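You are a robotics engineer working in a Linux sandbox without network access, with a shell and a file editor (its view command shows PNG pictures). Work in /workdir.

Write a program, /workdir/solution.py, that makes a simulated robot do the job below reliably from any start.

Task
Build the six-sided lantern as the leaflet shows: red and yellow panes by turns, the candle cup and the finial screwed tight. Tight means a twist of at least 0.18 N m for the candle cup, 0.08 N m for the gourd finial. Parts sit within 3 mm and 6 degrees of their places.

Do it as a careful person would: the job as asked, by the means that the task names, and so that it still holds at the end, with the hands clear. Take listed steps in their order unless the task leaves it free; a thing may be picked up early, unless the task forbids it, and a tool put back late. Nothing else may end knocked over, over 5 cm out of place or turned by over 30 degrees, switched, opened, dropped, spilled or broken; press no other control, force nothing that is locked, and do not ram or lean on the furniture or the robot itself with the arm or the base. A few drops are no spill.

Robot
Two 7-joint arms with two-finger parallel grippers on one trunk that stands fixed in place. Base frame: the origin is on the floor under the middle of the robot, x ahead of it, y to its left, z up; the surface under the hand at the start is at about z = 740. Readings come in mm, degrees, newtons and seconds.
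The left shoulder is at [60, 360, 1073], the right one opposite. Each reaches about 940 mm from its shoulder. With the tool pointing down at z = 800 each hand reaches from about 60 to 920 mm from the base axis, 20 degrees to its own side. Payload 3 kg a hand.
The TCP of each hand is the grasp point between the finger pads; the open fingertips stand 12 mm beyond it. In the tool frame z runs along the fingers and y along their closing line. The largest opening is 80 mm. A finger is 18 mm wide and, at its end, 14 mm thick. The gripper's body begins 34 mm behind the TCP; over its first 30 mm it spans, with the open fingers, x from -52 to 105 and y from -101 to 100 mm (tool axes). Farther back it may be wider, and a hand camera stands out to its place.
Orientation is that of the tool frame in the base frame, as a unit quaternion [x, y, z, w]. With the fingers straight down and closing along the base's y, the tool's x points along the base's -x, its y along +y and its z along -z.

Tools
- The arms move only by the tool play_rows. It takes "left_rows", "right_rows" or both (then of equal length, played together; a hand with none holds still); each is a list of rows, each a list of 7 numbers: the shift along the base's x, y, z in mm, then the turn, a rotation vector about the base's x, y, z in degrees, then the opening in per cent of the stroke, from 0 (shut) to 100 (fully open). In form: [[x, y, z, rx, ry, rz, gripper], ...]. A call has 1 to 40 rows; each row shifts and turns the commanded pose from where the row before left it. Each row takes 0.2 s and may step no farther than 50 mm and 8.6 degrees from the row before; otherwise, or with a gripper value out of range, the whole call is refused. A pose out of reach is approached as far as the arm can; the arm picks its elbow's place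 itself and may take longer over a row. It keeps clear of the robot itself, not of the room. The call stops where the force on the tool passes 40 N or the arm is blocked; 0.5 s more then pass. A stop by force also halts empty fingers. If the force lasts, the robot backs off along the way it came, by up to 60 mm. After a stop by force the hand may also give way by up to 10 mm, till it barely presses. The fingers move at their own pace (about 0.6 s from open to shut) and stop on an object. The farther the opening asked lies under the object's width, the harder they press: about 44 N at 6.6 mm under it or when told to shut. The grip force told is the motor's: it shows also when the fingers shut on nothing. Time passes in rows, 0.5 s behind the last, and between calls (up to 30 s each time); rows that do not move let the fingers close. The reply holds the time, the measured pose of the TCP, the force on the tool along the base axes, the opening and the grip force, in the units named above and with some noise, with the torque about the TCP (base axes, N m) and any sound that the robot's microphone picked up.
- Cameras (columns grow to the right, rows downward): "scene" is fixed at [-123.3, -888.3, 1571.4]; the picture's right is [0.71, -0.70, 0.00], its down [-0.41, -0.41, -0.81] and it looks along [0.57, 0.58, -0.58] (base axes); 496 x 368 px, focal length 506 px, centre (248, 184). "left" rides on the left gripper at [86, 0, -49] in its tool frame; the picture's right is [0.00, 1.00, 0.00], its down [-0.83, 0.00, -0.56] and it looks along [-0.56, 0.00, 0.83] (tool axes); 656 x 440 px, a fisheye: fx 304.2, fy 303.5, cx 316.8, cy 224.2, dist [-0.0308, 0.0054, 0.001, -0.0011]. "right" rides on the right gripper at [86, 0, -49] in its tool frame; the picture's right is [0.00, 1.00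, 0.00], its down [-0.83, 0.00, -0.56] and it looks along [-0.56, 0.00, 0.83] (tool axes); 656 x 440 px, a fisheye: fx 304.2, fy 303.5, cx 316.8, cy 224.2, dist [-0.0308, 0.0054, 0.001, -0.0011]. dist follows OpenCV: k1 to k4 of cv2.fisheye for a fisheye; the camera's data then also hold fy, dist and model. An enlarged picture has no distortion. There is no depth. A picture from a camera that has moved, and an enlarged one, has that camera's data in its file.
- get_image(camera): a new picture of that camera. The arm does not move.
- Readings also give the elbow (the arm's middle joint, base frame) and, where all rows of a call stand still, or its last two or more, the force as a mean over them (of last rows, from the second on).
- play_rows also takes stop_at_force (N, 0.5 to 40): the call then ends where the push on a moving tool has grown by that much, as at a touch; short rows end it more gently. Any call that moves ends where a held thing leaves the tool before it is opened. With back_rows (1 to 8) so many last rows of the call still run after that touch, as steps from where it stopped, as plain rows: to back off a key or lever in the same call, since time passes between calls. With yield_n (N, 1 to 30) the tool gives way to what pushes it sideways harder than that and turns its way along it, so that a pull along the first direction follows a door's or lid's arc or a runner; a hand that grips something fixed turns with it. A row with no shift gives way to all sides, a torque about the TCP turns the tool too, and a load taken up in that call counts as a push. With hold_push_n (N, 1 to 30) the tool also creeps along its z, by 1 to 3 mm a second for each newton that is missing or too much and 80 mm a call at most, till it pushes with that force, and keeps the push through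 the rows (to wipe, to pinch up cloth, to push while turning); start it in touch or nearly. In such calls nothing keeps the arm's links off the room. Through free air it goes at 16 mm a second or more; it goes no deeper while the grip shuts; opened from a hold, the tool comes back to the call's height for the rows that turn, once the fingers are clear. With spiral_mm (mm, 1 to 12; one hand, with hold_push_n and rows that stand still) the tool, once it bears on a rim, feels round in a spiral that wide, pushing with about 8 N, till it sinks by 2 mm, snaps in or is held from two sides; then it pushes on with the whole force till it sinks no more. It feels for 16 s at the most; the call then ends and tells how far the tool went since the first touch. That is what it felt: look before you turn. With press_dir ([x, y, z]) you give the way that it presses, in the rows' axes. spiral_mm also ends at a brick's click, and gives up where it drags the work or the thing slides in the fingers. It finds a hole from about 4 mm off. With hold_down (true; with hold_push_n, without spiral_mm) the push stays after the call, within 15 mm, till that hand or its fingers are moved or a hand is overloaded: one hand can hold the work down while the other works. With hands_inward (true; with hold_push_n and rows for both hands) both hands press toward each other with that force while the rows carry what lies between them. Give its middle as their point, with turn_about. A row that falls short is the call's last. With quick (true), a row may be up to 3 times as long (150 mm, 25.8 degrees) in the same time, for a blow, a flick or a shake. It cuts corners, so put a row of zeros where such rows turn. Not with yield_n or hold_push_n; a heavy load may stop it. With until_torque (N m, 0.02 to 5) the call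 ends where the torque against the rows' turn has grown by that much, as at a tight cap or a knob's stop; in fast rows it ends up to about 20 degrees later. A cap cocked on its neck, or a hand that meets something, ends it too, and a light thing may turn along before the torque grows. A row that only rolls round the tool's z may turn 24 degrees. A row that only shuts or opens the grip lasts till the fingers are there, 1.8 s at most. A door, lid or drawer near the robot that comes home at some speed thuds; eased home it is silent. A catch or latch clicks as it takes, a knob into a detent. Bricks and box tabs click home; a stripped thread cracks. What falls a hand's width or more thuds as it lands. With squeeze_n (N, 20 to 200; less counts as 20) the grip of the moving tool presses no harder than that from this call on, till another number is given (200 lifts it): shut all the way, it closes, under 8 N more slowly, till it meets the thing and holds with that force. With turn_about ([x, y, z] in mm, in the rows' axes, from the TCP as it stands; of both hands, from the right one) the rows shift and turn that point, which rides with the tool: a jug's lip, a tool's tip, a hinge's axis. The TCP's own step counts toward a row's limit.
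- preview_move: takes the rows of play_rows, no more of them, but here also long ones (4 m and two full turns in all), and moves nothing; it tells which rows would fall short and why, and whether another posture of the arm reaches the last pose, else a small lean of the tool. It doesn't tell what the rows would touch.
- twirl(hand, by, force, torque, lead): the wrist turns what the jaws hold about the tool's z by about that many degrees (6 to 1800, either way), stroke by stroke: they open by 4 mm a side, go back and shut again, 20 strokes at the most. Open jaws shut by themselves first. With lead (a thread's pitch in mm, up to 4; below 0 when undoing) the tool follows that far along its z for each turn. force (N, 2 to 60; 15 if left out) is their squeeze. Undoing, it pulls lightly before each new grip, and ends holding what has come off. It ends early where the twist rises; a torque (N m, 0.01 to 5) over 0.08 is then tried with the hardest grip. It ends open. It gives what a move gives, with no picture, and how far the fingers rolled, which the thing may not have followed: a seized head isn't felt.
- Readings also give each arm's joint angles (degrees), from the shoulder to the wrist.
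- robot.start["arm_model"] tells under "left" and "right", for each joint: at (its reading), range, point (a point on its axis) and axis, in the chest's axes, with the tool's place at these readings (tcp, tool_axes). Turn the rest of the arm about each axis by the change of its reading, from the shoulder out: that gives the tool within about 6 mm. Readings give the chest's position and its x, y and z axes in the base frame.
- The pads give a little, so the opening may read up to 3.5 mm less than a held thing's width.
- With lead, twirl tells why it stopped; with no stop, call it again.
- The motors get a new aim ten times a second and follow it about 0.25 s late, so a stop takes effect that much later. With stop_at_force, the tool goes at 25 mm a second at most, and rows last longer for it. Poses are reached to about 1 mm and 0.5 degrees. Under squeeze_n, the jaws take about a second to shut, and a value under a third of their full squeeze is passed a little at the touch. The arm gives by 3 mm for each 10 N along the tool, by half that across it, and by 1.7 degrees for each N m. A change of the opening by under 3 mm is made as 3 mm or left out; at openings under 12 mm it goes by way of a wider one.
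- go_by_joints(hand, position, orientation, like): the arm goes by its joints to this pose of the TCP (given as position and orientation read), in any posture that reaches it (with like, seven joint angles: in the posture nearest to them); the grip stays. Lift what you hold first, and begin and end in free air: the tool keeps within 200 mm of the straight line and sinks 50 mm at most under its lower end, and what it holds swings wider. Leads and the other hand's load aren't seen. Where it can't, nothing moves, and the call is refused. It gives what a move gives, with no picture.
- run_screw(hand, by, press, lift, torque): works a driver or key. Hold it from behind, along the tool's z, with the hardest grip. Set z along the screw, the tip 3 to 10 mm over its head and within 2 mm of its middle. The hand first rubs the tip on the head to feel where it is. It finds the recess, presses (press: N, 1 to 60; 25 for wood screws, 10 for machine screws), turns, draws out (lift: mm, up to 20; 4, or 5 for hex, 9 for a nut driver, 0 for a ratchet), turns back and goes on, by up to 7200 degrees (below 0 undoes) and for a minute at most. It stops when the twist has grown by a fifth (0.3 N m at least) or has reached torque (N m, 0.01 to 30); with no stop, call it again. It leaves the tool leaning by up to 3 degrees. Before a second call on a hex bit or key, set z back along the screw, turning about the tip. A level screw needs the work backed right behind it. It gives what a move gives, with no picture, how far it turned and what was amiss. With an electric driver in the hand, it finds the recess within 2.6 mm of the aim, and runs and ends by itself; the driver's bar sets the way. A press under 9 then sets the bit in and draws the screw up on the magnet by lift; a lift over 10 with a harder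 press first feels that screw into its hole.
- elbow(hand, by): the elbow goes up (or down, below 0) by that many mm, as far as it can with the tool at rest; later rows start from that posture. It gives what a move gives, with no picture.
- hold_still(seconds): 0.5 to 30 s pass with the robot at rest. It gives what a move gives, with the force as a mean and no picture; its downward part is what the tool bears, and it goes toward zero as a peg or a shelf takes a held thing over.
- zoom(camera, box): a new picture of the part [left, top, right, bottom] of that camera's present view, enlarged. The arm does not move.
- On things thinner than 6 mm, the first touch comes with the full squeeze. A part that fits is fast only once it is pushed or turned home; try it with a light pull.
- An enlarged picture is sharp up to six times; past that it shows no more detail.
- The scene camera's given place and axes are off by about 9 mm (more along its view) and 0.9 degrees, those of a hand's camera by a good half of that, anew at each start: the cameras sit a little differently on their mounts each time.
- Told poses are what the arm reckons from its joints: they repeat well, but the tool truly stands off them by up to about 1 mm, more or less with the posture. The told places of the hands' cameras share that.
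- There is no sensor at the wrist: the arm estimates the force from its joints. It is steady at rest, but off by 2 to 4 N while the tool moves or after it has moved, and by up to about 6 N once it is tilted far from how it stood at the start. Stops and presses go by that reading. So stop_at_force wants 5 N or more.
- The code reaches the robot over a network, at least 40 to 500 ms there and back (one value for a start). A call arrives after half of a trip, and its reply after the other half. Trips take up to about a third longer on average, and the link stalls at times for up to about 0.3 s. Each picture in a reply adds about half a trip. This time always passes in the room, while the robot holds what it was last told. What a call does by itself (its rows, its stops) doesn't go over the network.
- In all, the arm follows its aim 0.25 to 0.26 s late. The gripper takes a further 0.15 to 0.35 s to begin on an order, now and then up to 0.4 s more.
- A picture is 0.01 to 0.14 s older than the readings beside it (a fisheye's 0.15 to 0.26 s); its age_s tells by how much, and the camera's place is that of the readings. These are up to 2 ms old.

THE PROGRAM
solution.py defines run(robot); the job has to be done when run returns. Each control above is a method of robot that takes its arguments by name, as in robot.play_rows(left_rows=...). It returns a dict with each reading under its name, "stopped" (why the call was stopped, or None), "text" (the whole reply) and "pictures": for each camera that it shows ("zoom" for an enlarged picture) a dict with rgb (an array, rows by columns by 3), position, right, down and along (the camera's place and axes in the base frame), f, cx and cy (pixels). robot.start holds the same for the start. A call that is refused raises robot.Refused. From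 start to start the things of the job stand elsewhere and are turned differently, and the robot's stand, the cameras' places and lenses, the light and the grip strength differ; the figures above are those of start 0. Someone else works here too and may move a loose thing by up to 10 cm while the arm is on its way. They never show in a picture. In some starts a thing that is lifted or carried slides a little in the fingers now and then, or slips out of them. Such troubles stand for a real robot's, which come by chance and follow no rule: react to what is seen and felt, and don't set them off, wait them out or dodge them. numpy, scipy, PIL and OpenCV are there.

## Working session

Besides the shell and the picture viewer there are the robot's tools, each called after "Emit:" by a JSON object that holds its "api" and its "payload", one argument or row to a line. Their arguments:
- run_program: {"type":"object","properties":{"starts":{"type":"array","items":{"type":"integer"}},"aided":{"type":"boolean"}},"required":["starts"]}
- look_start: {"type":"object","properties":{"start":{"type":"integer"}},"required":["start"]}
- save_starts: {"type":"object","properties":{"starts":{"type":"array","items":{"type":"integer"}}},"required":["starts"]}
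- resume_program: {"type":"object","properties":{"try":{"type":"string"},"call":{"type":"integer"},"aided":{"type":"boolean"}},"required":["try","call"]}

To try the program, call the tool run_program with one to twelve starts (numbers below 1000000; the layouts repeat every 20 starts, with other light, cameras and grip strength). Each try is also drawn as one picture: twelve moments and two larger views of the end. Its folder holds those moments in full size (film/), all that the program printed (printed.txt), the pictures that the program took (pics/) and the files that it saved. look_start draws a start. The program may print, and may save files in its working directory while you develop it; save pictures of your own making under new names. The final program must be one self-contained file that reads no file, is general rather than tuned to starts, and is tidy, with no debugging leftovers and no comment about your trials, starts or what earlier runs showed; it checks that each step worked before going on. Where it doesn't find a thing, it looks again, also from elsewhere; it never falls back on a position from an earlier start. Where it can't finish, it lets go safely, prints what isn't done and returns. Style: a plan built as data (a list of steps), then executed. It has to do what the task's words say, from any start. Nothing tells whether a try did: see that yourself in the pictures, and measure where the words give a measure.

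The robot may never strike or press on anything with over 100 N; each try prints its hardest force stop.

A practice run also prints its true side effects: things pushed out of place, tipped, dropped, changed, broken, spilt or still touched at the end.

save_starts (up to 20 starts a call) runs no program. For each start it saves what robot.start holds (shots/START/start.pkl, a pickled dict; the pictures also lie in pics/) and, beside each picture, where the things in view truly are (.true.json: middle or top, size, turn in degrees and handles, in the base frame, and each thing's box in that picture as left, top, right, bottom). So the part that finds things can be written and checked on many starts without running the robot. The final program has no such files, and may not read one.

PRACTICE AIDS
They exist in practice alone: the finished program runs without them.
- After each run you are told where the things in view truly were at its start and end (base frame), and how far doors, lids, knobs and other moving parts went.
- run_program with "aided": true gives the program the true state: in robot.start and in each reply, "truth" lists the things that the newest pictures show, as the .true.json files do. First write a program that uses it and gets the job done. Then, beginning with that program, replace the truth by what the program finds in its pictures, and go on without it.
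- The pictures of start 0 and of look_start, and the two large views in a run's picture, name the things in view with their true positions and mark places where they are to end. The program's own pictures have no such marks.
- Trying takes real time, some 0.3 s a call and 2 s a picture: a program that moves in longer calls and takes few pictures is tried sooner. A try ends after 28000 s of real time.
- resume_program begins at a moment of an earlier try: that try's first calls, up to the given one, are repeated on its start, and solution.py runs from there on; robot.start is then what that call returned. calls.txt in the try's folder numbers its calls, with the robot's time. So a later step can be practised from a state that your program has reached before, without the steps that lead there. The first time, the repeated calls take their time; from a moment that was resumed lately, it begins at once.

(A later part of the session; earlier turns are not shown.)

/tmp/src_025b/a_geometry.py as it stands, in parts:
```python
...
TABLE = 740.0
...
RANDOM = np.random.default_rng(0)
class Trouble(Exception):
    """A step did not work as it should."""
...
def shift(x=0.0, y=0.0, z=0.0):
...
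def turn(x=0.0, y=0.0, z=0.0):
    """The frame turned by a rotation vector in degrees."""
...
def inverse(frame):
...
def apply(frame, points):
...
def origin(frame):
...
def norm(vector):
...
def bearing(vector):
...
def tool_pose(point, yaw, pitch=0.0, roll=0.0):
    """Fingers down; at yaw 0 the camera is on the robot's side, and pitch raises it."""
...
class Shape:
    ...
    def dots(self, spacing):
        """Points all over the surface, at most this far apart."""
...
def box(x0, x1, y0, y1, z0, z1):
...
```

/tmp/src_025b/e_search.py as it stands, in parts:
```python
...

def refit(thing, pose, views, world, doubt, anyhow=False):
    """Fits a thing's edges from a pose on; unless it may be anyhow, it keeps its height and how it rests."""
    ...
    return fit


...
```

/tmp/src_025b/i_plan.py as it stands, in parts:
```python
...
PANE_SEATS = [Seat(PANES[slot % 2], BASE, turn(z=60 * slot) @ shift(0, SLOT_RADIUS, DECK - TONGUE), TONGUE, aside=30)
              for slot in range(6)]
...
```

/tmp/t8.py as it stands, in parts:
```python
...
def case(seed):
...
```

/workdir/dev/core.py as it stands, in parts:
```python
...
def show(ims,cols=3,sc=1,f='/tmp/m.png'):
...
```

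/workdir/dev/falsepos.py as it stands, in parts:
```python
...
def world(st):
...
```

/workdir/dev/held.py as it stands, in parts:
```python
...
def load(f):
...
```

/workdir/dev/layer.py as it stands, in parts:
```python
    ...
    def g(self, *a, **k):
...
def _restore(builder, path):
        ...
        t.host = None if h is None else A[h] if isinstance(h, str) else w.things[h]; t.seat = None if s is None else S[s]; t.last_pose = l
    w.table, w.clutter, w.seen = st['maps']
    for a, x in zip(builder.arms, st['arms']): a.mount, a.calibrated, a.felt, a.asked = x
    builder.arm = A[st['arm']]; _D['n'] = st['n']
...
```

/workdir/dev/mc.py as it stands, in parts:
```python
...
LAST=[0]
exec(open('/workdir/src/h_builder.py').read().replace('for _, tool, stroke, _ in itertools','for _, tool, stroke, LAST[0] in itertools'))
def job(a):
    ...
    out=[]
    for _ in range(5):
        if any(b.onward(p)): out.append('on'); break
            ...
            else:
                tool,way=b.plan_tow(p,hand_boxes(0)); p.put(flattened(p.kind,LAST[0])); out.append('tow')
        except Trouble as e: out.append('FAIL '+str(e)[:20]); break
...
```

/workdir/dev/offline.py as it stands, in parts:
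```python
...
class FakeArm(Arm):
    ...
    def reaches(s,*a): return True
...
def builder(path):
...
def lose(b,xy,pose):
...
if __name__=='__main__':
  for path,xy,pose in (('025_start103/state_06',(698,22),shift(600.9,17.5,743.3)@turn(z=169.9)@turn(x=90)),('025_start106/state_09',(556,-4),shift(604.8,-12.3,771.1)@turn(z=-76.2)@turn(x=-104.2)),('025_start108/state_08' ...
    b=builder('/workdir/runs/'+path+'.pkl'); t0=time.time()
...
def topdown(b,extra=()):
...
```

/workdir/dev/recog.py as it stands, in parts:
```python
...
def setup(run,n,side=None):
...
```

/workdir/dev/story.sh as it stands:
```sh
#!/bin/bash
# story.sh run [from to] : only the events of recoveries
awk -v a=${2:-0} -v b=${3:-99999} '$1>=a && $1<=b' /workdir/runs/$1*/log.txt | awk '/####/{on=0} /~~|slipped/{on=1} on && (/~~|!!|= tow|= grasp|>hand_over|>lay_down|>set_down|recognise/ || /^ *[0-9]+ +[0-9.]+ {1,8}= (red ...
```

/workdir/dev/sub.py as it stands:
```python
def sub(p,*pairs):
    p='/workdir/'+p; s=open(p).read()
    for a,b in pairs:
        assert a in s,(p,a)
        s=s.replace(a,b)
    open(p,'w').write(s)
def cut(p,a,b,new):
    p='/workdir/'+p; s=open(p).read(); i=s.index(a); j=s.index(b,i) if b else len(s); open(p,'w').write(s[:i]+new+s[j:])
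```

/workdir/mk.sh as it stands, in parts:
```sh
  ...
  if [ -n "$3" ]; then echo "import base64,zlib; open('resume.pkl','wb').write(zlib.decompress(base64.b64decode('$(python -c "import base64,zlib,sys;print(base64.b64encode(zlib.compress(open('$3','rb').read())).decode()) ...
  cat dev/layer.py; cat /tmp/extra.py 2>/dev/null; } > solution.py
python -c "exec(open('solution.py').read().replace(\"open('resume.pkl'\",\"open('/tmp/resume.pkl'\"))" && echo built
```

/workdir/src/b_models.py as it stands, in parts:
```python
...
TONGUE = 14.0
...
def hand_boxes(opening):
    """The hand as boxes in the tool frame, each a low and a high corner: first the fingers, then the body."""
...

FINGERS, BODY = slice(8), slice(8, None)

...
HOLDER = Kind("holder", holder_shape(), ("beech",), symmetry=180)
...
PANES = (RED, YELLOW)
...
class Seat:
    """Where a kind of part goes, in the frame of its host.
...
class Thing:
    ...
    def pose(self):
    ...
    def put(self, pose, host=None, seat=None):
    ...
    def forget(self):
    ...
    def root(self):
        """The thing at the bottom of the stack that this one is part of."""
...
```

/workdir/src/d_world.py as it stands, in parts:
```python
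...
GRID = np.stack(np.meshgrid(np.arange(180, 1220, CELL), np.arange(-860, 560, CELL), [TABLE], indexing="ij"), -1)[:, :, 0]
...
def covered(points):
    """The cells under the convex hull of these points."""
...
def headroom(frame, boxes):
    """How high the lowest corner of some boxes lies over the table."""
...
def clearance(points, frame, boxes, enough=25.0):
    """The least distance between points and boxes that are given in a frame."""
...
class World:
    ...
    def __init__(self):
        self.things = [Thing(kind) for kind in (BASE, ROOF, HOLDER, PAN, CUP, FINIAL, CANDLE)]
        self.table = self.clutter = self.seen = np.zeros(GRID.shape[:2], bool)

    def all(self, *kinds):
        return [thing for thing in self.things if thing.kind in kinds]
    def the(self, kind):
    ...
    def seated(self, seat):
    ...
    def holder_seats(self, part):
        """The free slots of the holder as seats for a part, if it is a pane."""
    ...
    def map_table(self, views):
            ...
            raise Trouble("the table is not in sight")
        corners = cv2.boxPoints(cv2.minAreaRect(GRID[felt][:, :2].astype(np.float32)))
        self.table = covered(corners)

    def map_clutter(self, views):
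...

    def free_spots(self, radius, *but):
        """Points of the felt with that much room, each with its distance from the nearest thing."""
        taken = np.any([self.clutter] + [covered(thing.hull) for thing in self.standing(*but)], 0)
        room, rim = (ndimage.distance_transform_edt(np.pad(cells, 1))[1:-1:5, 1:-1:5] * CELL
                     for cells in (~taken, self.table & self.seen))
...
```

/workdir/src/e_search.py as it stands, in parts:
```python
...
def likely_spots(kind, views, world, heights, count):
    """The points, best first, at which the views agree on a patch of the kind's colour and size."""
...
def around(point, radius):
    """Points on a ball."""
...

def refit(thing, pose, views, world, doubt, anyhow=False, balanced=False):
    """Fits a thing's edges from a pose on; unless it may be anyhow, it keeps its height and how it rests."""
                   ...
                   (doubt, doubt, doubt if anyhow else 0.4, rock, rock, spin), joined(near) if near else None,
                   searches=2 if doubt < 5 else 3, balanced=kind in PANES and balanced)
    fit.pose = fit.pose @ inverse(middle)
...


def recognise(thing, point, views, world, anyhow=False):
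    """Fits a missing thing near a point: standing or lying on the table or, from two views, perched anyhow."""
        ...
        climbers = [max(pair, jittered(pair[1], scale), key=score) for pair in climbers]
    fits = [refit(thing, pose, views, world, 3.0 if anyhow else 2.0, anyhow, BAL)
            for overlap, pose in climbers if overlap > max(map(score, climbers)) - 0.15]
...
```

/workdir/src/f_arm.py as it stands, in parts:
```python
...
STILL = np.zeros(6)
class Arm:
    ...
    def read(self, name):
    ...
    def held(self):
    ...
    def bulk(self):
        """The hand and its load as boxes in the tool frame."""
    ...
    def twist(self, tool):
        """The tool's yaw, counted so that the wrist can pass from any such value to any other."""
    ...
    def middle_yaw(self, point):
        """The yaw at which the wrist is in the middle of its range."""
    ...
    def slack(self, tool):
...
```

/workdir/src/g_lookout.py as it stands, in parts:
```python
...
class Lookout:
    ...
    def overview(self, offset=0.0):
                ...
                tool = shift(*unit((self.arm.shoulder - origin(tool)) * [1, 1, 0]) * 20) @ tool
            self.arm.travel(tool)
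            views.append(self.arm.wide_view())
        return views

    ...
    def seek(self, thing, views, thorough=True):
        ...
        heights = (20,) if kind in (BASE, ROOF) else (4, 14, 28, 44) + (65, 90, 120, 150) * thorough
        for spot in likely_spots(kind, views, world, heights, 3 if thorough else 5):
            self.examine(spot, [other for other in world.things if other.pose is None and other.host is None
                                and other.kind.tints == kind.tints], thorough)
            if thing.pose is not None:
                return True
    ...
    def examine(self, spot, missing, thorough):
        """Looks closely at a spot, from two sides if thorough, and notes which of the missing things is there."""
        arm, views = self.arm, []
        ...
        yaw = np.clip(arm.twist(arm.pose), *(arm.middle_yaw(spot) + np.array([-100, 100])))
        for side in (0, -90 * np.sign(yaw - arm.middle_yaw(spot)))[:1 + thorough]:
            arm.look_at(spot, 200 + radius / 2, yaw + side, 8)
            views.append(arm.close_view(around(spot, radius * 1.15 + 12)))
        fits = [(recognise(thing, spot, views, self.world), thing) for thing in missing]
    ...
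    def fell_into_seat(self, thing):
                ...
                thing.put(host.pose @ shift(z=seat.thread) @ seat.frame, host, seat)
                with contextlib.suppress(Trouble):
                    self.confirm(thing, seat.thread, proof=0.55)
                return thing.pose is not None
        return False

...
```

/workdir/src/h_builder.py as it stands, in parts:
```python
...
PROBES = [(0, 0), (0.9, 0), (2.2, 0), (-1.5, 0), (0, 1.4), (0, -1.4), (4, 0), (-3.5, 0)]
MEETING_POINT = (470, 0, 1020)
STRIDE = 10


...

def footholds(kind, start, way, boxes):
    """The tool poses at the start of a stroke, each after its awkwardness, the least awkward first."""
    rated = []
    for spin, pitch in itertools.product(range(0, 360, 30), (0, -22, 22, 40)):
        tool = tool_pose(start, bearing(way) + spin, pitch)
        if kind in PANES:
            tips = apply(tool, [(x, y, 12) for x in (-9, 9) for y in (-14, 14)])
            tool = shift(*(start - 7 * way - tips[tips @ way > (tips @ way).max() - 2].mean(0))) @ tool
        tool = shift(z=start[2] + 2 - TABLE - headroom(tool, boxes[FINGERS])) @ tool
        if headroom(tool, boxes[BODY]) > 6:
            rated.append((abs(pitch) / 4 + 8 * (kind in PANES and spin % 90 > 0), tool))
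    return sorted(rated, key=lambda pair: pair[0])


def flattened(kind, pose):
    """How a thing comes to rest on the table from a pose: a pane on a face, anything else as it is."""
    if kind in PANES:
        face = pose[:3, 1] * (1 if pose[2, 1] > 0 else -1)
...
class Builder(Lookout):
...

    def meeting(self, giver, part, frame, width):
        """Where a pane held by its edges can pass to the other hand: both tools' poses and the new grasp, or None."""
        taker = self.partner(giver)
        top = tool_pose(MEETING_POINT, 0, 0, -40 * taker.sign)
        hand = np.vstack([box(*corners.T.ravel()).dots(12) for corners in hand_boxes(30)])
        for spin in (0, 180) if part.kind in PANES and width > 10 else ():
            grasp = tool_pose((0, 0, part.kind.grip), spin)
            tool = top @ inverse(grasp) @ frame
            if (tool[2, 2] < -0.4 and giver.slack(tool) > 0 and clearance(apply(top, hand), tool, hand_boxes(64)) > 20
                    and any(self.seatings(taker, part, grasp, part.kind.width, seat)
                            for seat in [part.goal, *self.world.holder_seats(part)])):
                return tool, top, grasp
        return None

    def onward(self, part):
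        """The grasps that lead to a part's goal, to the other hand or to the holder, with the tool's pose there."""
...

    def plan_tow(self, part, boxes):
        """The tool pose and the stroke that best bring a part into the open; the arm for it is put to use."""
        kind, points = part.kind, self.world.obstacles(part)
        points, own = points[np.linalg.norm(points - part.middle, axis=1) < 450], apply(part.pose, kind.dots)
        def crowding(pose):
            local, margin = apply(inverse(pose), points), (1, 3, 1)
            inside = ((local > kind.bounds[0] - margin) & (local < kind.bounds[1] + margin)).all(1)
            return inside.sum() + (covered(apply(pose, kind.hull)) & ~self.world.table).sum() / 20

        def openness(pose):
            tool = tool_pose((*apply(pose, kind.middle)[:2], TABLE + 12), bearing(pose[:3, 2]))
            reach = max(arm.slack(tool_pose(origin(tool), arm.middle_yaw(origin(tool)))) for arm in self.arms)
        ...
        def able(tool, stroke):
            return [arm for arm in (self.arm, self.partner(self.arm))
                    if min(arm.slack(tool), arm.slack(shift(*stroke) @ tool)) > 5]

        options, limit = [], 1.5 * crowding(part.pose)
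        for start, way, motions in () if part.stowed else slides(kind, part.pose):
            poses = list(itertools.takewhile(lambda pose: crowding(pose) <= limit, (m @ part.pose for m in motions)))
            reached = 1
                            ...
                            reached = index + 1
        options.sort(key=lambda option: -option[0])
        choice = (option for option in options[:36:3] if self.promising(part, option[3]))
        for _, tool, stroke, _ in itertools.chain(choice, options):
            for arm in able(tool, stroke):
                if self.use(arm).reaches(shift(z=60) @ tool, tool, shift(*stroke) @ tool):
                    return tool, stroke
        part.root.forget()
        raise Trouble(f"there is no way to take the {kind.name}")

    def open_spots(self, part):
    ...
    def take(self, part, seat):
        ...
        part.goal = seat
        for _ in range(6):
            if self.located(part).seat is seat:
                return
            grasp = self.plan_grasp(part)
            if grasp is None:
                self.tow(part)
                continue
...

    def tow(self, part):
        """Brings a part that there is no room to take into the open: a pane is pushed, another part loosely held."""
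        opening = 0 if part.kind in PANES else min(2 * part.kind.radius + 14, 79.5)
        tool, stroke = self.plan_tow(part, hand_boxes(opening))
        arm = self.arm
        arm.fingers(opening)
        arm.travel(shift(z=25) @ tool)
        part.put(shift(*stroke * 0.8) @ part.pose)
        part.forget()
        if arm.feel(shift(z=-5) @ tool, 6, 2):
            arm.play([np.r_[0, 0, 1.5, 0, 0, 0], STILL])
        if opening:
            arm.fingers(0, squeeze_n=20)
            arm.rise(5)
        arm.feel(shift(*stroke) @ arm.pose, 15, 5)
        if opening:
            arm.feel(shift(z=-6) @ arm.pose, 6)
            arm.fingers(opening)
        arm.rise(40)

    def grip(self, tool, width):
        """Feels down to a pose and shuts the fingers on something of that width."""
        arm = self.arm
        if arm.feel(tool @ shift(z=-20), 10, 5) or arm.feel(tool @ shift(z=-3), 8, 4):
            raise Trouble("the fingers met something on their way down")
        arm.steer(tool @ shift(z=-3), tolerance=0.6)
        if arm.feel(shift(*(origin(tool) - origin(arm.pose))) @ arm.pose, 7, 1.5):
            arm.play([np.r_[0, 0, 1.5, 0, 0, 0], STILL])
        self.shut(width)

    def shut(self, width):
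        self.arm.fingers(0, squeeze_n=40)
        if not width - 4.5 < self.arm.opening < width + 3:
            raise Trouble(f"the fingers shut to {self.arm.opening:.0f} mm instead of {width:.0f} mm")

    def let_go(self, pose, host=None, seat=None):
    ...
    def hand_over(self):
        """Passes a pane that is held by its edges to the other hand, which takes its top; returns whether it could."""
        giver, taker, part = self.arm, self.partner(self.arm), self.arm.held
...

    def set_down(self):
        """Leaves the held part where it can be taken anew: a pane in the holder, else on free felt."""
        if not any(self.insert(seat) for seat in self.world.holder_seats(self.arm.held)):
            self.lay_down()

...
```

```bash
cd /workdir && cat > /tmp/ed1.py <<'EOF'
exec(open('/workdir/dev/sub.py').read())
sub('src/e_search.py',
 ("def refit(thing, pose, views, world, doubt, anyhow=False, balanced=False):","def refit(thing, pose, views, world, doubt, anyhow=False):"),
 ("balanced=kind in PANES and balanced)","balanced=kind in PANES and thing.pose is None)"),
 ("anyhow, BAL)","anyhow)"))
sub('src/g_lookout.py',
 ('''            self.arm.travel(tool)
            views.append(self.arm.wide_view())
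''','''            with contextlib.suppress(Trouble):
                self.arm.travel(tool)
            views.append(self.arm.wide_view())
'''),
 ('''        for spot in likely_spots(kind, views, world, heights, 3 if thorough else 5):
            self.examine(spot, [other for other in world.things if other.pose is None and other.host is None
                                and other.kind.tints == kind.tints], thorough)
''','''        for spot in likely_spots(kind, views, world, heights, 5):
            missing = [other for other in world.things
                       if other.pose is None and other.host is None and other.kind.tints == kind.tints]
            with contextlib.suppress(Trouble):
                self.examine(spot, missing, thorough)
'''),
 ('from two sides if thorough, and notes','from three sides if thorough, and notes'),
 ('''        for side in (0, -90 * np.sign(yaw - arm.middle_yaw(spot)))[:1 + thorough]:
            arm.look_at(spot, 200 + radius / 2, yaw + side, 8)
''','''        for side in (0, 60, 120) if thorough else (0,):
            arm.look_at(spot, 200 + radius / 2, yaw + (side if yaw < arm.middle_yaw(spot) else -side), 8)
'''))
cut('src/h_builder.py','    def meeting(self','    def onward(self','''    def meeting(self, giver, part, frame, width):
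        """Where the other hand can take a pane so held by its top: both tools' poses and the new grasp, or None."""
        taker = self.partner(giver)
        for yaw, spin in itertools.product((0, -90 * taker.sign), (0, 180)) if part.kind in PANES else ():
            top = shift(*MEETING_POINT) @ turn(x=-40 * taker.sign) @ tool_pose((0, 0, 0), yaw)
            grasp = tool_pose((0, 0, part.kind.grip), spin)
            tool = top @ inverse(grasp) @ frame
            if (tool[2, 2] < -0.4 and giver.slack(tool) > 0
                    and clearance(apply(top, HAND_DOTS), tool, hand_boxes(width + 14)) > 20
                    and any(self.seatings(taker, part, grasp, part.kind.width, seat)
                            for seat in [part.goal, *self.world.holder_seats(part)])):
                return tool, top, grasp
        return None

''')
sub('src/h_builder.py',
 ("MEETING_POINT = (470, 0, 1020)\n","MEETING_POINT = (470, 0, 1020)\nHAND_DOTS = np.vstack([box(*corners.T.ravel()).dots(12) for corners in hand_boxes(30)])\n"),
 ("Passes a pane that is held by its edges to the other hand, which takes its top; returns whether it could.","Passes a pane that is held from its side to the other hand, which takes its top; returns whether it could."))
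EOF
python /tmp/ed1.py; rm -f /tmp/extra.py.bak; grep -n "BAL" src/*.py; dev/story.sh 027_start125 | tail -24 | cut -c1-140; ls runs/027_start125/*.pkl runs/027_start121/*.pkl | xargs -n1 basename | tr '\n' ' '
```

```text
2326 >hand_over 
2326 >set_down 
2326 >lay_down 
2341 recognise yellow pane False 0.00 [708 160 743. ] tilt 90 yaw -166.8
2341 recognise yellow pane True 0.01 [667 11 745] tilt 43 yaw -123.1
2345 recognise yellow pane False 0.00 [502 210 742] tilt 90 yaw 22.1
2345 recognise yellow pane True 0.65 [516 217 766] tilt 90 yaw -134.6
2345 = yellow pane [516 217 766] tilt 90 yaw -134 | err [-0 1 1] true [539, 161, 765] tilt 90 yaw -67.0
2346 = grasp left tool [555 120. 766] z [0.01, 0.01, -1] yaw -68 in part [ 0. -0. 105.] w 6 30 merit -0
2349 = yellow pane [518 216 763] tilt 88 yaw 151 | err [ 1 0 -0] true [539, 161, 765] tilt 90 yaw -67.0
2354 >hand_over 
2354 >set_down 
2354 >lay_down 
2370 recognise yellow pane False 0.00 [546 93 743. ] tilt 90 yaw -158.1
2370 recognise yellow pane True 0.01 [582 148 839. ] tilt 26 yaw -66.2
2374 recognise yellow pane False 0.00 [539 213 742] tilt 90 yaw 21.4
2374 recognise yellow pane True 0.57 [516 216 766] tilt 90 yaw 19.6
2374 = yellow pane [516 216 766] tilt 90 yaw 19 | err [0 0 1] true [538, 161, 765] tilt 90 yaw -68.0
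2375 = grasp left tool [555 119 766] z [-0.01, -0, -1] yaw -68 in part [ 0. -0. 105.] w 6 30 merit -0
2378 = yellow pane [517 215 763] tilt 88 yaw 138 | err [ 2. -0 -0] true [538, 161, 765] tilt 90 yaw -68.0
2384 >hand_over 
2384 >set_down 
2384 >lay_down 
2389 !! mount the yellow pane cannot be brought to its seat
state_00.pkl state_01.pkl state_02.pkl state_03.pkl state_04.pkl state_05.pkl state_06.pkl state_06_c188.pkl state_06_c217.pkl state_06_c234.pkl state_07.pkl state_07_c295.pkl state_07_c307.pkl state_07_c319.pkl state_07_c331.pkl state_07_c343.pkl state_07_c355.pkl state_07_c367.pkl state_07_c379.pkl state_07_c391.pkl state_07_c403.pkl state_07_c415.pkl state_00.pkl state_01.pkl state_02.pkl state_03.pkl state_04.pkl state_05.pkl state_06.pkl state_06_c288.pkl state_06_c306.pkl state_07.pkl state_07_c366.pkl state_07_c391.pkl state_08.pkl state_08_c470.pkl state_08_c495.pkl state_09.pkl state_09_c596.pkl state_10.pkl state_10_c653.pkl state_11.pkl state_11_c1016.pkl state_11_c1045.pkl state_11_c1073.pkl state_11_c1103.pkl state_11_c1131.pkl state_11_c1160.pkl state_11_c1188.pkl state_11_c1216.pkl state_11_c1245.pkl state_11_c1275.pkl state_11_c1306.pkl state_11_c1335.pkl state_11_c1363.pkl state_11_c1392.pkl state_11_c1420.pkl state_11_c1450.pkl state_11_c1478.pkl state_11_c1506.pkl state_11_c1534.pkl state_11_c1566.pkl state_11_c1594.pkl state_11_c1629.pkl state_11_c1658.pkl state_11_c1741.pkl state_11_c1773.pkl state_11_c1801.pkl state_11_c1829.pkl state_11_c1859.pkl state_11_c1890.pkl state_11_c1918.pkl state_11_c1947.pkl state_11_c1975.pkl state_11_c2003.pkl state_11_c2034.pkl state_11_c2062.pkl state_11_c2096.pkl state_11_c2128.pkl state_11_c2156.pkl state_11_c2185.pkl state_11_c2216.pkl state_11_c2244.pkl state_11_c2273.pkl state_11_c2301.pkl state_11_c2331.pkl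 state_11_c2360.pkl state_11_c712.pkl state_11_c728.pkl state_11_c744.pkl state_11_c779.pkl state_11_c809.pkl state_11_c837.pkl state_11_c867.pkl state_11_c896.pkl state_11_c928.pkl state_11_c956.pkl state_11_c985.pkl 
```

```bash
cd /workdir && cat > /tmp/t13.py <<'EOF'
exec(open('/workdir/dev/recog.py').read())
out={}
for run,n in (('027_start121',341),('027_start125',2345)):
    w,th,views,spot=setup(run,n); f=recognise(th,spot,views,w,True); print(run,f.support,f.pose.round(2)); out[run]=f.pose
pickle.dump(out,open('/tmp/poses27.pkl','wb'))
EOF
OMP_NUM_THREADS=1 python /tmp/t13.py; head -30 dev/falsepos.py | cut -c1-220
```

```text
027_start121 0.8154382 [[  0.94  -0.35   0.04 579.52]
 [ -0.01   0.1    0.99  69.1 ]
 [ -0.35  -0.93   0.09 748.51]
 [  0.     0.     0.     1.  ]]
027_start125 0.6050502 [[  0.     0.93   0.37 516.72]
 [  0.01   0.37  -0.93 216.4 ]
 [ -1.     0.01  -0.01 766.83]
 [  0.     0.     0.     1.  ]]
exec(open('/workdir/dev/held.py').read().split("if __name__")[0])
S=[x[2] for x in PLAN if len(x)>2]; K={k.name:k for k in (BASE,HOLDER,LEAFLET,ROOF,RED,YELLOW,PAN,CUP,CANDLE,FINIAL)}
def world(st):
    w=World(); w.things=[Thing(K[t[0]],t[1]) for t in st['things']]
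    for t,(_,_,h,s,l) in zip(w.things,st['things']): t.host=None if h is None or isinstance(h,str) else w.things[h]; t.seat=None if s is None else S[s]
    w.table,w.clutter,w.seen=st['maps']; return w
if __name__=='__main__':
  for run in sys.argv[1:]:
    run='/workdir/runs/'+run; z=pictures(run); out=[]
    for k in (2,5,6,7,8,9,10,11,12,13):
        if not os.path.exists(run+'/state_%02d.pkl'%k): continue
        st=pickle.load(open(run+'/state_%02d.pkl'%k,'rb')); w=world(st); n=max(c for c in z if c<=st['n']); a=st['arms'][st['arm']=='left']
        p=load(z[n]); tool=told(p)@inverse(LENS); v=View(p,tool,a[0],finger_shapes(40),a[2])
        seat=PLAN[k][2]; part=next(t for t in w.all(seat.kind) if t.seat is None); host=w.the(seat.host); goal=shift(z=seat.thread)@host.pose@seat.frame
        part.put(goal,host,seat); f=refit(part,goal,[v],w,1.0,True); g=refit(part,goal,[v],w,6.0,True)
        out.append('%s %.2f(%.0f,%.0f) %.2f'%(seat.kind.name[:8],f.support,norm(origin(f.pose)-origin(goal)),misalignment(seat.kind,f.pose,goal),g.support))
    print(' | '.join(out))
```

```bash
cd /workdir && cat > /tmp/t14.py <<'EOF'
exec(open('/tmp/t8.py').read().split("\nif __name__")[0])
LAST=[0]
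exec(open('/workdir/src/h_builder.py').read().replace('for _, tool, stroke, _ in itertools','for _, tool, stroke, LAST[0] in itertools'))
P27=pickle.load(open('/tmp/poses27.pkl','rb'))
def lost(path,pose):
    b=builder('/workdir/runs/'+path+'.pkl'); p=next(t for t in b.world.things if t.pose is None and t.host is None); p.put(pose); p.goal=next(s for s in PANE_SEATS if s.kind is p.kind and not b.world.seated(s)); return b,p
def cases():
    yield lost('027_start121/state_07_c331',P27['027_start121'])
    for path,xy,pose in (('025_start103/state_06',(698,22),shift(600.9,17.5,743.3)@turn(z=169.9)@turn(x=90)),('025_start106/state_09',(556,-4),shift(604.8,-12.3,771.1)@turn(z=-76.2)@turn(x=-104.2)),('025_start108/state_08',(653,257),shift(632.3,157.5,785)@turn(z=80)@turn(y=90))):
        b=builder('/workdir/runs/'+path+'.pkl'); yield b,lose(b,xy,pose)
    for seed in (6070,13070,13080,16060,17070): yield case(seed)
def job(i):
    b,p=list(itertools.islice(cases(),i,i+1))[0]
    t0=time.time(); ex=[(p.hull,(255,128,0))]
    try:
        tool,way=b.plan_tow(p,hand_boxes(0)); ex+=[(apply(LAST[0],p.kind.hull),(255,255,0)),(np.vstack([around(origin(tool),3),around(origin(tool)+way,3)]),(0,0,0))]
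        s=(b.arm.side,origin(tool).round(),tool[:3,2].round(2),round(b.arm.twist(tool)),way.round(),'%.1f s'%(time.time()-t0),b.promising(p,LAST[0]))
    except Trouble as e: s=(e,'%.1f s'%(time.time()-t0))
    return s,topdown(b,ex)[:300]
if __name__=='__main__':
    b,p=lost('027_start125/state_11_c2331',P27['027_start125']); t0=time.time()
    print([(g.arm.side,origin(g.frame).round(),g.tool[:3,2].round(1),origin(t).round()) for g,t in itertools.islice(b.onward(p),3)],time.time()-t0)
    import multiprocessing as mp
    with mp.Pool(2) as P: res=P.map(job,range(9),1)
    for s,_ in res: print(*s)
    show([im for _,im in res],3)
EOF
OMP_NUM_THREADS=1 python /tmp/t14.py; grep -n "def show" -A6 dev/held.py dev/*.py | head -12
```

```text
[('left', array([ 0.,  0., 60.]), array([ 0.,  0., -1.]), array([470.,  33., 980.])), ('left', array([-3.,  0., 60.]), array([ 0.1, -0.2, -1. ]), array([470.,  36., 982.])), ('left', array([-6.,  0., 14.]), array([-0.1,  0.3, -1. ]), array([470.,  68., 949.]))] 0.383868932723999
there is no way to take the red pane 7.5 s
right [625. 155. 754.] [ 0. -0. -1.] -10 [ -35. -197.    0.] 8.4 s True
right [584.  -8. 781.] [ 0.  0. -1.] 79 [ 88. -17.   0.] 7.6 s True
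left [652. 301. 776.] [ 0.29 -0.24 -0.93] -40 [ -3. -20.   0.] 11.3 s False
left [622. 126. 756.] [-0.28 -0.25 -0.93] -138 [-30. -27.   0.] 23.5 s False
right [816. -28. 756.] [ 0.35  0.13 -0.93] 20 [-7. 19.  0.] 9.1 s False
there is no way to take the red pane 7.6 s
right [515. 141. 754.] [ 0. -0. -1.] -38 [ 16. -12.   0.] 23.3 s False
left [733. 147. 754.] [ 0. -0. -1.] -1 [ -0. -20.   0.] 11.8 s False
dev/core.py:21:def show(ims,cols=3,sc=1,f='/tmp/m.png'):
dev/core.py-22-    H=max(i.shape[0] for i in ims);W=max(i.shape[1] for i in ims); ims=[np.pad(i,((0,H-i.shape[0]),(0,W-i.shape[1]),(0,0))) for i in ims]
dev/core.py-23-    while len(ims)%cols: ims.append(ims[0]*0)
dev/core.py-24-    m=np.vstack([np.hstack(ims[r:r+cols]) for r in range(0,len(ims),cols)])
dev/core.py-25-    if sc!=1: m=cv2.resize(m,None,fx=sc,fy=sc,interpolation=cv2.INTER_AREA)
dev/core.py-26-    cv2.imwrite(f,m)
dev/core.py-27-def shapefit(make,p0,free,views,place,spread,others=None,iters=5,count=700,reach=8,pspread=2.,x0=None,widths=(3,2,1.5,1.2,1,1),lens=False):
```

View /tmp/m.png

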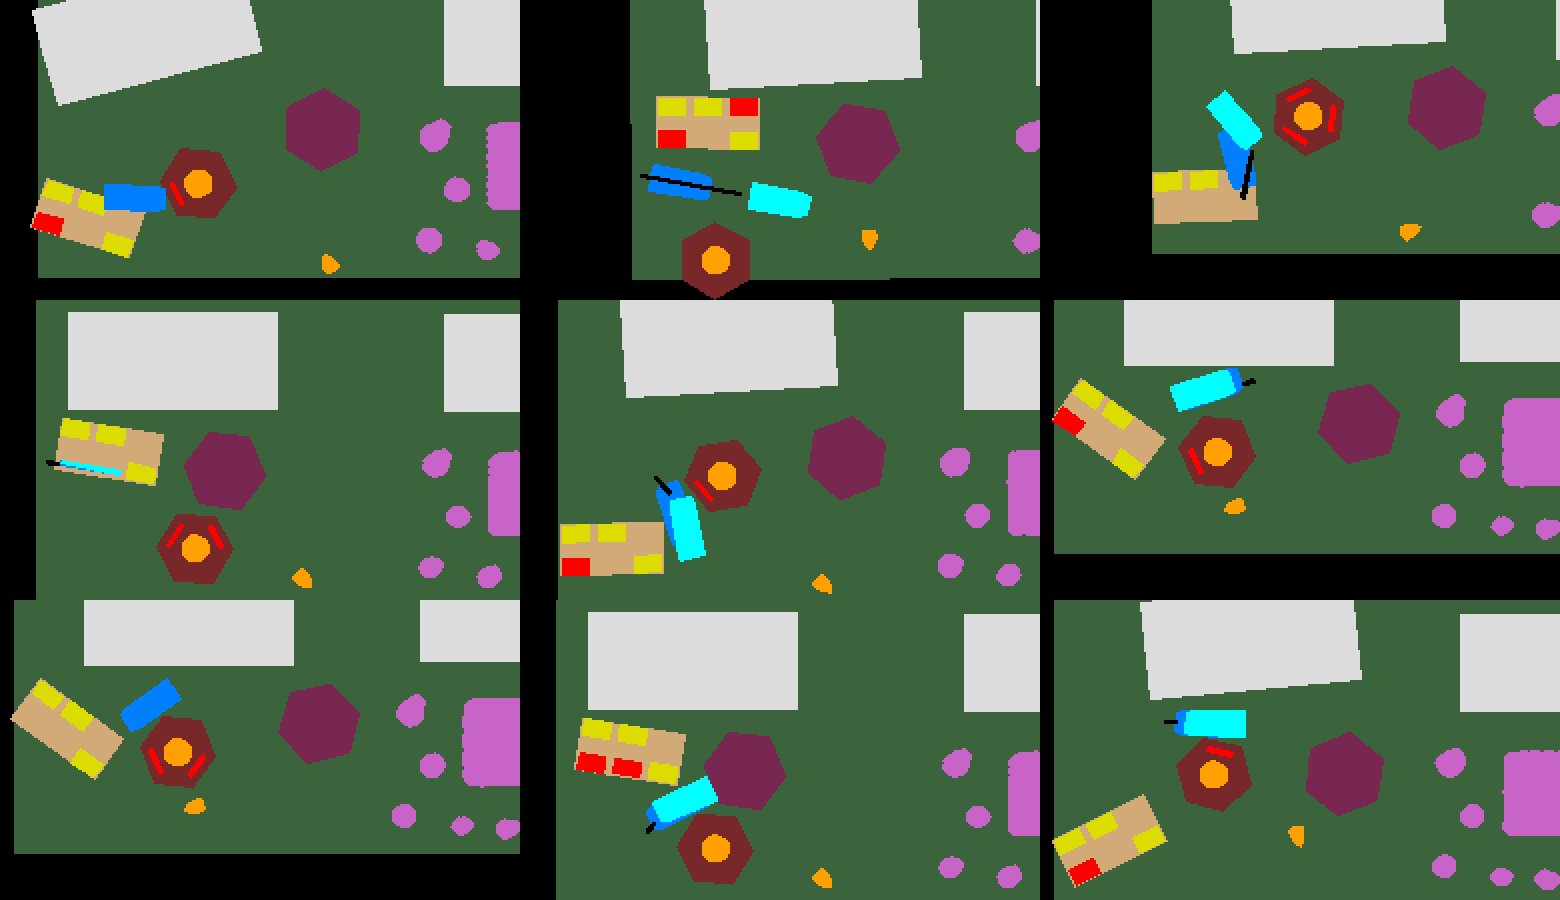

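```bash
cd /workdir && cat > /tmp/ed2.py <<'EOF'
exec(open('/workdir/dev/sub.py').read())
sub('src/b_models.py',("FINGERS, BODY = slice(8), slice(8, None)","FINGERS, BODY = slice(8), slice(8, 14)"))
cut('src/h_builder.py','def footholds(','def flattened(','''def footholds(kind, start, way, boxes):
    """The tool poses that set the hand's foremost end at a stroke's start, with their awkwardness, the least first."""
    end = boxes[boxes[:, 1, 2] > boxes[:, 1, 2].max() - 1]
    corners = list(itertools.product(*zip(end.min((0, 1))[:2], end.max((0, 1))[:2]), [end[0, 1, 2]]))
    rated = []
    for spin, pitch in itertools.product(range(0, 360, 30), (0, -22, 22, 40)):
        tool = tool_pose(start, bearing(way) + spin, pitch)
        if kind in PANES:
            tips = apply(tool, corners)
            tool = shift(*(start - 7 * way - tips[tips @ way > (tips @ way).max() - 2].mean(0))) @ tool
        tool = shift(z=start[2] + 2 - TABLE - headroom(tool, end)) @ tool
        if headroom(tool, boxes[BODY]) > 6:
            rated.append((abs(pitch) / 4 + 8 * (kind in PANES and spin % 90 > 0), tool))
    return sorted(rated, key=lambda pair: pair[0])


''')
sub('src/h_builder.py',
 ('''    def plan_tow(self, part, boxes):
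        """The tool pose and the stroke that best bring a part into the open; the arm for it is put to use."""
''','''    def plan_tow(self, part, boxes, surely=False):
        """The tool pose and the stroke that best, or surely, bring a part into the open; their arm is put to use."""
'''),
 ('''            return [arm for arm in (self.arm, self.partner(self.arm))
''','''            return [arm for arm in (self.arm, self.partner(self.arm))[:1 if self.arm.held else 2]
'''),
 ('''        for _, tool, stroke, _ in itertools.chain(choice, options):
            for arm in able(tool, stroke):
                if self.use(arm).reaches(shift(z=60) @ tool, tool, shift(*stroke) @ tool):
                    return tool, stroke
        part.root.forget()
        raise Trouble(f"there is no way to take the {kind.name}")
''','''        for _, tool, stroke, _ in itertools.chain(choice, [] if surely else options):
            for arm in able(tool, stroke):
                if self.use(arm).reaches(shift(z=60) @ tool, tool, shift(*stroke) @ tool):
                    return tool, stroke
        return None
'''),
 ('''        for _ in range(6):
            if self.located(part).seat is seat:
                return
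''','''        for _ in range(6):
            for thing in self.world.things:
                self.located(thing)
            if part.seat is seat:
                return
'''),
 ('''        for _ in range(6):
            if not self.world.seated(seat) and not self.arm.held:
''','''        if self.arm.held and self.arm.held.goal is not seat:
            self.set_down()
        for _ in range(6):
            if not self.world.seated(seat) and not self.arm.held:
'''))
cut('src/h_builder.py','    def tow(self','    def grip(self','''    def tow(self, part):
        """Brings a part that there is no room to take into the open: a pane is pushed, another part loosely held.

        Where the hand does not fit between the standing panes, it pushes with one that it borrows from the holder.
        """
        opening = 0 if part.kind in PANES else min(2 * part.kind.radius + 14, 79.5)
        spares = [pane for pane in self.world.things if pane.stowed and not opening and not part.stowed]
        plan = self.plan_tow(part, hand_boxes(opening), surely=bool(spares))
        if plan is None and spares:
            spare = min(spares, key=lambda pane: norm(pane.middle - part.middle))
            self.take(spare, Seat(spare.kind, HOLDER, spare.local, TONGUE))
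            self.measure_grip()
            plan = self.plan_tow(part, self.arm.bulk())
        if plan is None:
            part.root.forget()
            raise Trouble(f"there is no way to take the {part.kind.name}")
        arm, (tool, stroke) = self.arm, plan
        arm.fingers(opening)
        arm.travel(shift(z=25) @ tool)
        part.put(shift(*stroke * 0.8) @ part.pose)
        part.forget()
        if arm.feel(shift(z=-5) @ tool, 6, 2):
            arm.play([np.r_[0, 0, 1.5, 0, 0, 0], STILL])
        if opening:
            arm.fingers(0, squeeze_n=20)
            arm.rise(5)
        arm.feel(shift(*stroke) @ arm.pose, 15, 5)
        if opening:
            arm.feel(shift(z=-6) @ arm.pose, 6)
            arm.fingers(opening)
        arm.rise(40)
        if arm.held and not self.insert(arm.held.goal):
            self.set_down()

''')
EOF
python /tmp/ed2.py; grep -n "BODY" src/*.py | cut -c1-150
cat >> dev/offline.py <<'EOF'

def sim_tow(b,p):
    """offline stand-in for Builder.tow: returns plan and whether a pane was borrowed"""
    spares=[t for t in b.world.things if t.stowed]
    plan=b.plan_tow(p,hand_boxes(0),surely=bool(spares))
    if plan is not None or not spares: return plan,False
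    s=min(spares,key=lambda t:norm(t.middle-p.middle)); keep=(s.local,s.host,s.seat); s.goal=Seat(s.kind,HOLDER,s.local,TONGUE); g=b.plan_grasp(s)
    if g is None: return None,True
    arm=g.arm; T=shift(z=150)@g.tool; arm.readings.update({arm.side+'_position':list(origin(T)),arm.side+'_orientation':list(Rotation.from_matrix(T[:3,:3]).as_quat()),arm.side+'_grip_width':5})
    s.put(T@inverse(g.frame),arm); plan=b.plan_tow(p,arm.bulk()); s.local,s.host,s.seat=keep
    return plan,True
EOF
python - <<'EOF'
s=open('/tmp/t14.py').read()
s=s.replace("tool,way=b.plan_tow(p,hand_boxes(0));","(tool,way),bor=sim_tow(b,p);").replace("s=(b.arm.side,","s=(bor,b.arm.side,").replace("except Trouble","except (Trouble,TypeError)")
open('/tmp/t14.py','w').write(s)
EOF
OMP_NUM_THREADS=1 python /tmp/t14.py | tail -9
```

```text
src/b_models.py:70:FINGERS, BODY = slice(8), slice(8, 14)
src/h_builder.py:87:        if headroom(tool, boxes[BODY]) > 6:
src/h_builder.py:129:                    if headroom(tool, boxes[BODY]) < 2 or clearance(own, tool, boxes) < 2.5:
src/h_builder.py:460:            if headroom(shift(z=fall) @ tool, boxes[BODY]) > 2:
src/h_builder.py:501:        free = [arm.slack(tool_pose(point, yaw)) > 0 and clearance(points, tool_pose(point, yaw), boxes[BODY]) > 6
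True right [526.  72. 868.] [ 0.  0. -1.] 23 [157.  65.   0.] 15.7 s True
False right [626. 156. 754.] [ 0. -0. -1.] -10 [ -35. -197.    0.] 8.3 s True
False right [586. -27. 781.] [-0.  0. -1.] 104 [58. 14.  0.] 7.2 s True
True left [589. 155. 880.] [ 0.37 -0.07 -0.93] -190 [ 26. 148.   0.] 20.1 s True
True right [469.  50. 854.] [ 0.  0. -1.] 17 [134.  41.   0.] 26.2 s True
True left [786. -27. 855.] [ 0.35  0.13 -0.93] -160 [-24.  66.   0.] 28.6 s False
True left [757.  20. 854.] [ 0.  0. -1.] 61 [29. 52.  0.] 28.7 s False
True right [604.  25. 854.] [-0. -0. -1.] 207 [-54. 107.   0.] 26.4 s True
True right [734. -22. 854.] [-0.  0. -1.] 114 [-8. 18.  0.] 33.8 s False
```

View /tmp/m.png

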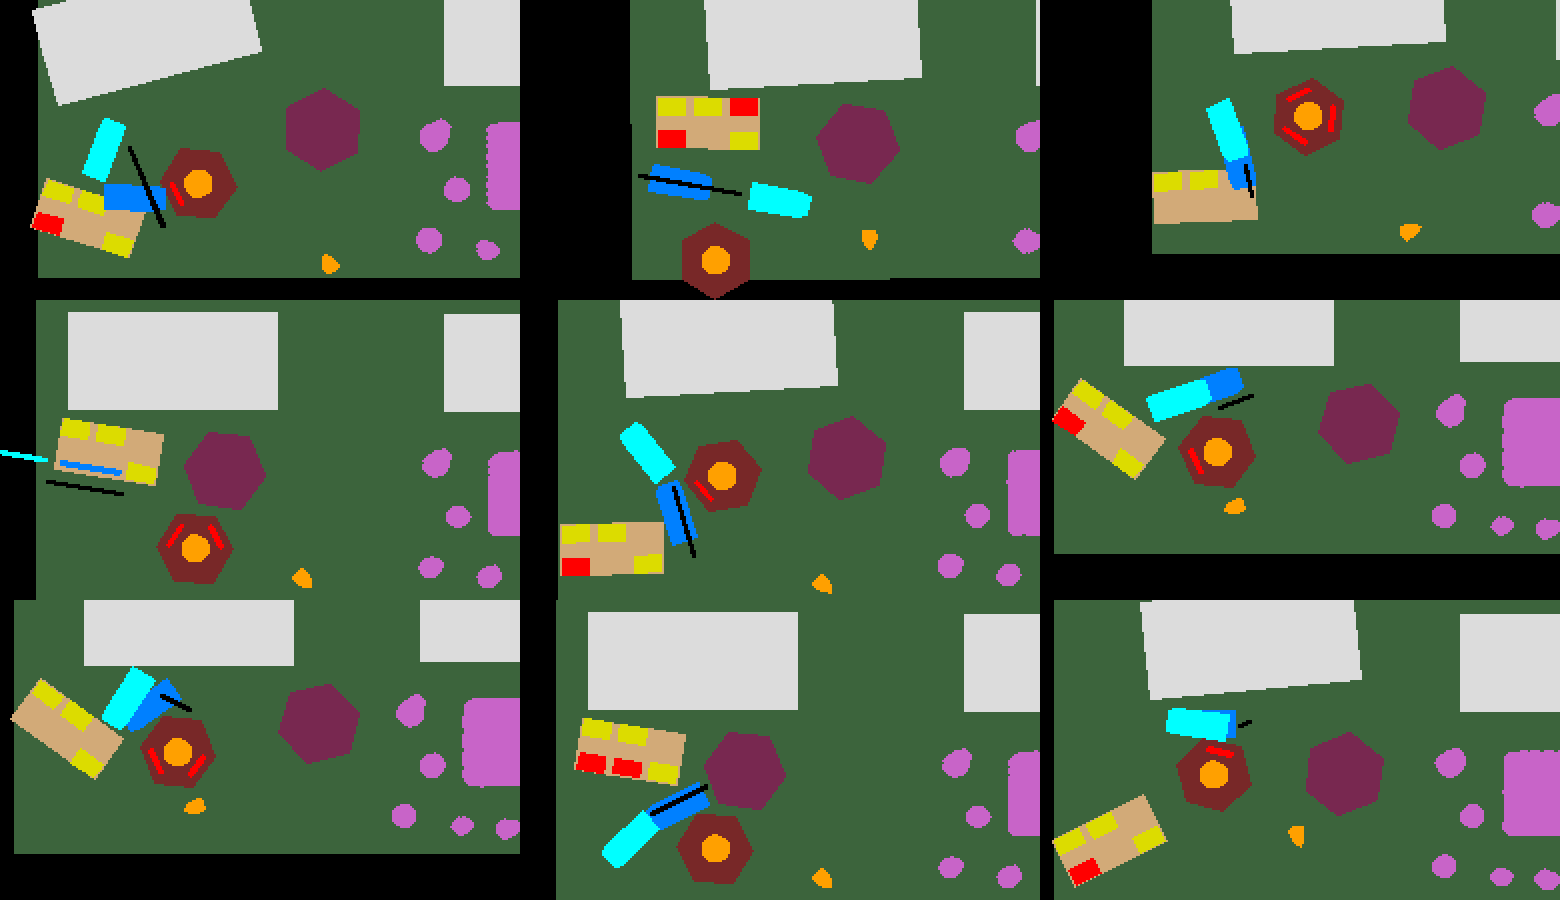

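```bash
cd /workdir && cat > /tmp/ed3.py <<'EOF'
exec(open('/workdir/dev/sub.py').read())
sub('src/h_builder.py',
 ('''            local, margin = apply(inverse(pose), points), (1, 3, 1)
            inside = ((local > kind.bounds[0] - margin) & (local < kind.bounds[1] + margin)).all(1)
            return inside.sum() + (covered(apply(pose, kind.hull)) & ~self.world.table).sum() / 20
''','''            local, margin = apply(inverse(pose), points), (1, 3, 1)
            return ((local > kind.bounds[0] - margin) & (local < kind.bounds[1] + margin)).all(1).sum()

        def passable(pose):
            return crowding(pose) <= limit and self.world.inland(apply(pose, kind.middle)) >= border
'''),
 ('''        options, limit = [], 1.5 * crowding(part.pose)
''','''        options, limit, border = [], 1.5 * crowding(part.pose), min(self.world.inland(part.middle), 55)
'''),
 ("itertools.takewhile(lambda pose: crowding(pose) <= limit, (m @ part.pose for m in motions))","itertools.takewhile(passable, (motion @ part.pose for motion in motions))"),
 ("        options.sort(key=lambda option: -option[0])\n","        options.sort(key=lambda option: RANDOM.uniform(0, 12) - option[0])\n"),
 ('''        if arm.held and not self.insert(arm.held.goal):
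            self.set_down()
''','''        if arm.held:
            self.set_down(shunned=apply(part.last_pose, part.kind.middle))
'''),
 ('''    def set_down(self):
        """Leaves the held part where it can be taken anew: a pane in the holder, else on free felt."""
        if not any(self.insert(seat) for seat in self.world.holder_seats(self.arm.held)):
''','''    def set_down(self, shunned=MEETING_POINT):
        """Leaves the held part where it can be taken anew: a pane in the holder, far from a point, else on the felt."""
        point = apply(inverse(self.located(self.world.the(HOLDER)).pose), shunned)
        seats = sorted(self.world.holder_seats(self.arm.held), key=lambda seat: -norm(origin(seat.frame) - point))
        if not any(map(self.insert, seats)):
'''))
sub('src/d_world.py',
 ('''    def free_spots(self''','''    def inland(self, point):
        """How far a point lies within the felt's rim."""
        return cv2.pointPolygonTest(self.rim, tuple(map(float, point[:2])), True)

    def free_spots(self'''),
 ('''        corners = cv2.boxPoints(cv2.minAreaRect(GRID[felt][:, :2].astype(np.float32)))
        self.table = covered(corners)
''','''        self.rim = cv2.boxPoints(cv2.minAreaRect(GRID[felt][:, :2].astype(np.float32)))
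        self.table = covered(self.rim)
'''),
 ("        self.table = self.clutter = self.seen = np.zeros(GRID.shape[:2], bool)\n","        self.table = self.clutter = self.seen = np.zeros(GRID.shape[:2], bool)\n        self.rim = None\n"),
 ('''        room, rim = (ndimage''','''        room, rim = (ndimage'''))
sub('dev/falsepos.py',("w.table,w.clutter,w.seen=st['maps']; return w","w.table,w.clutter,w.seen=st['maps']; w.rim=cv2.boxPoints(cv2.minAreaRect(GRID[w.table][:,:2].astype(np.float32))); return w"))
sub('dev/layer.py',("    w.table, w.clutter, w.seen = st['maps']\n","    w.table, w.clutter, w.seen = st['maps']; w.rim = cv2.boxPoints(cv2.minAreaRect(GRID[w.table][:, :2].astype(np.float32)))\n"))
sub('dev/mc.py',("tool,way=b.plan_tow(p,hand_boxes(0)); p.put(flattened(p.kind,LAST[0])); out.append('tow')","plan,bor=sim_tow(b,p)\n                if plan is None: raise Trouble('no plan')\n                p.put(flattened(p.kind,LAST[0])); out.append('borrow' if bor else 'tow')"),("for _ in range(5):","for _ in range(8):"))
EOF
python /tmp/ed3.py; grep -n "set_down" src/*.py | cut -c1-120; rm -f /tmp/extra.py; ./mk.sh 7 7 runs/027_start121/state_07_c331.pkl; grep -n "^ *33[01] \|^331\|^330" runs/027_start121/calls.txt | head -3; (OMP_NUM_THREADS=1 python dev/mc.py 1 > /tmp/mc.txt 2>&1 &)
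```

```text
src/h_builder.py:325:            self.set_down(shunned=apply(part.last_pose, part.kind.middle))
src/h_builder.py:441:    def set_down(self, shunned=MEETING_POINT):
src/h_builder.py:490:            self.set_down()
src/h_builder.py:497:                self.set_down()
src/h_builder.py:583:            self.set_down()
src/h_builder.py:617:            self.set_down()
built
330:330 637.8 s play_rows
331:331 639.6 s play_rows
```

Emit:
{"api": "resume_program", "payload": {
  "try": "027_start121",
  "call": 331,
  "aided": true
}}

```text
start 121: the program ran to its end; ended at 1128 s after 252 calls; force stops 0; side effects: none; picture: runs/028_start121/film.png
truly, at the start (base frame, mm): lantern base middle [613.0, -1.0, 763.0], turned -94.0 degrees; drip pan middle [463.0, -161.0, 746.0], turned -35.0 degrees; battery candle middle [513.0, -311.0, 775.0], turned -130.0 degrees; red lantern pane middle [537.0, 297.0, 806.0], turned -107.0 degrees; yellow lantern pane middle [600.0, 277.0, 806.0], turned -107.0 degrees; red lantern pane middle [515.0, 228.0, 806.0], turned -107.0 degrees; yellow lantern pane middle [578.0, 208.0, 806.0], turned -107.0 degrees; red lantern pane middle [556.0, 140.0, 806.0], turned -107.0 degrees; yellow lantern pane middle [493.0, 160.0, 806.0], turned -107.0 degrees; lantern roof middle [719.0, -248.0, 772.0], turned -2.0 degrees; candle cup middle [516.0, -236.0, 757.0], turned 20.0 degrees; gourd finial middle [452.0, -260.0, 753.0], turned 40.0 degrees; panel holder middle [541.0, 220.0, 750.0], turned -107.0 degrees; steel infuser middle [603.0, -430.0, 759.0], turned -90.0 degrees; small pitcher middle [498.0, -460.0, 771.0], turned -110.0 degrees; small clay pot middle [703.0, -469.0, 765.0], turned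 -78.0 degrees
truly, at the end (base frame, mm): lantern base middle [611.0, 0.0, 763.0], turned -94.0 degrees; drip pan middle [611.0, -1.0, 778.0], turned -35.0 degrees; battery candle middle [611.0, 0.0, 827.0], turned -127.0 degrees; red lantern pane middle [536.0, 297.0, 806.0], turned -108.0 degrees; yellow lantern pane middle [550.0, 142.0, 806.0], turned -108.0 degrees; red lantern pane middle [584.0, -40.0, 817.0], turned -35.0 degrees; yellow lantern pane middle [510.0, 231.0, 805.0], turned -108.0 degrees; red lantern pane middle [590.0, 43.0, 817.0], turned -155.0 degrees; yellow lantern pane middle [488.0, 162.0, 806.0], turned -108.0 degrees; lantern roof middle [719.0, -248.0, 772.0], turned -2.0 degrees; candle cup middle [611.0, 0.0, 791.0], turned 10.0 degrees; gourd finial middle [452.0, -260.0, 753.0], turned 40.0 degrees; panel holder middle [541.0, 220.0, 750.0], turned -108.0 degrees; small pitcher middle [498.0, -460.0, 771.0], turned -110.0 degrees; tasting cup middle [478.0, -570.0, 756.0], turned -90.0 degrees; leaflet middle [920.0, 105.0, 873.0], turned -75.0 degrees
stand red pane 2 in its slot: the red pane slipped out of the fingers
The lantern is built.
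```

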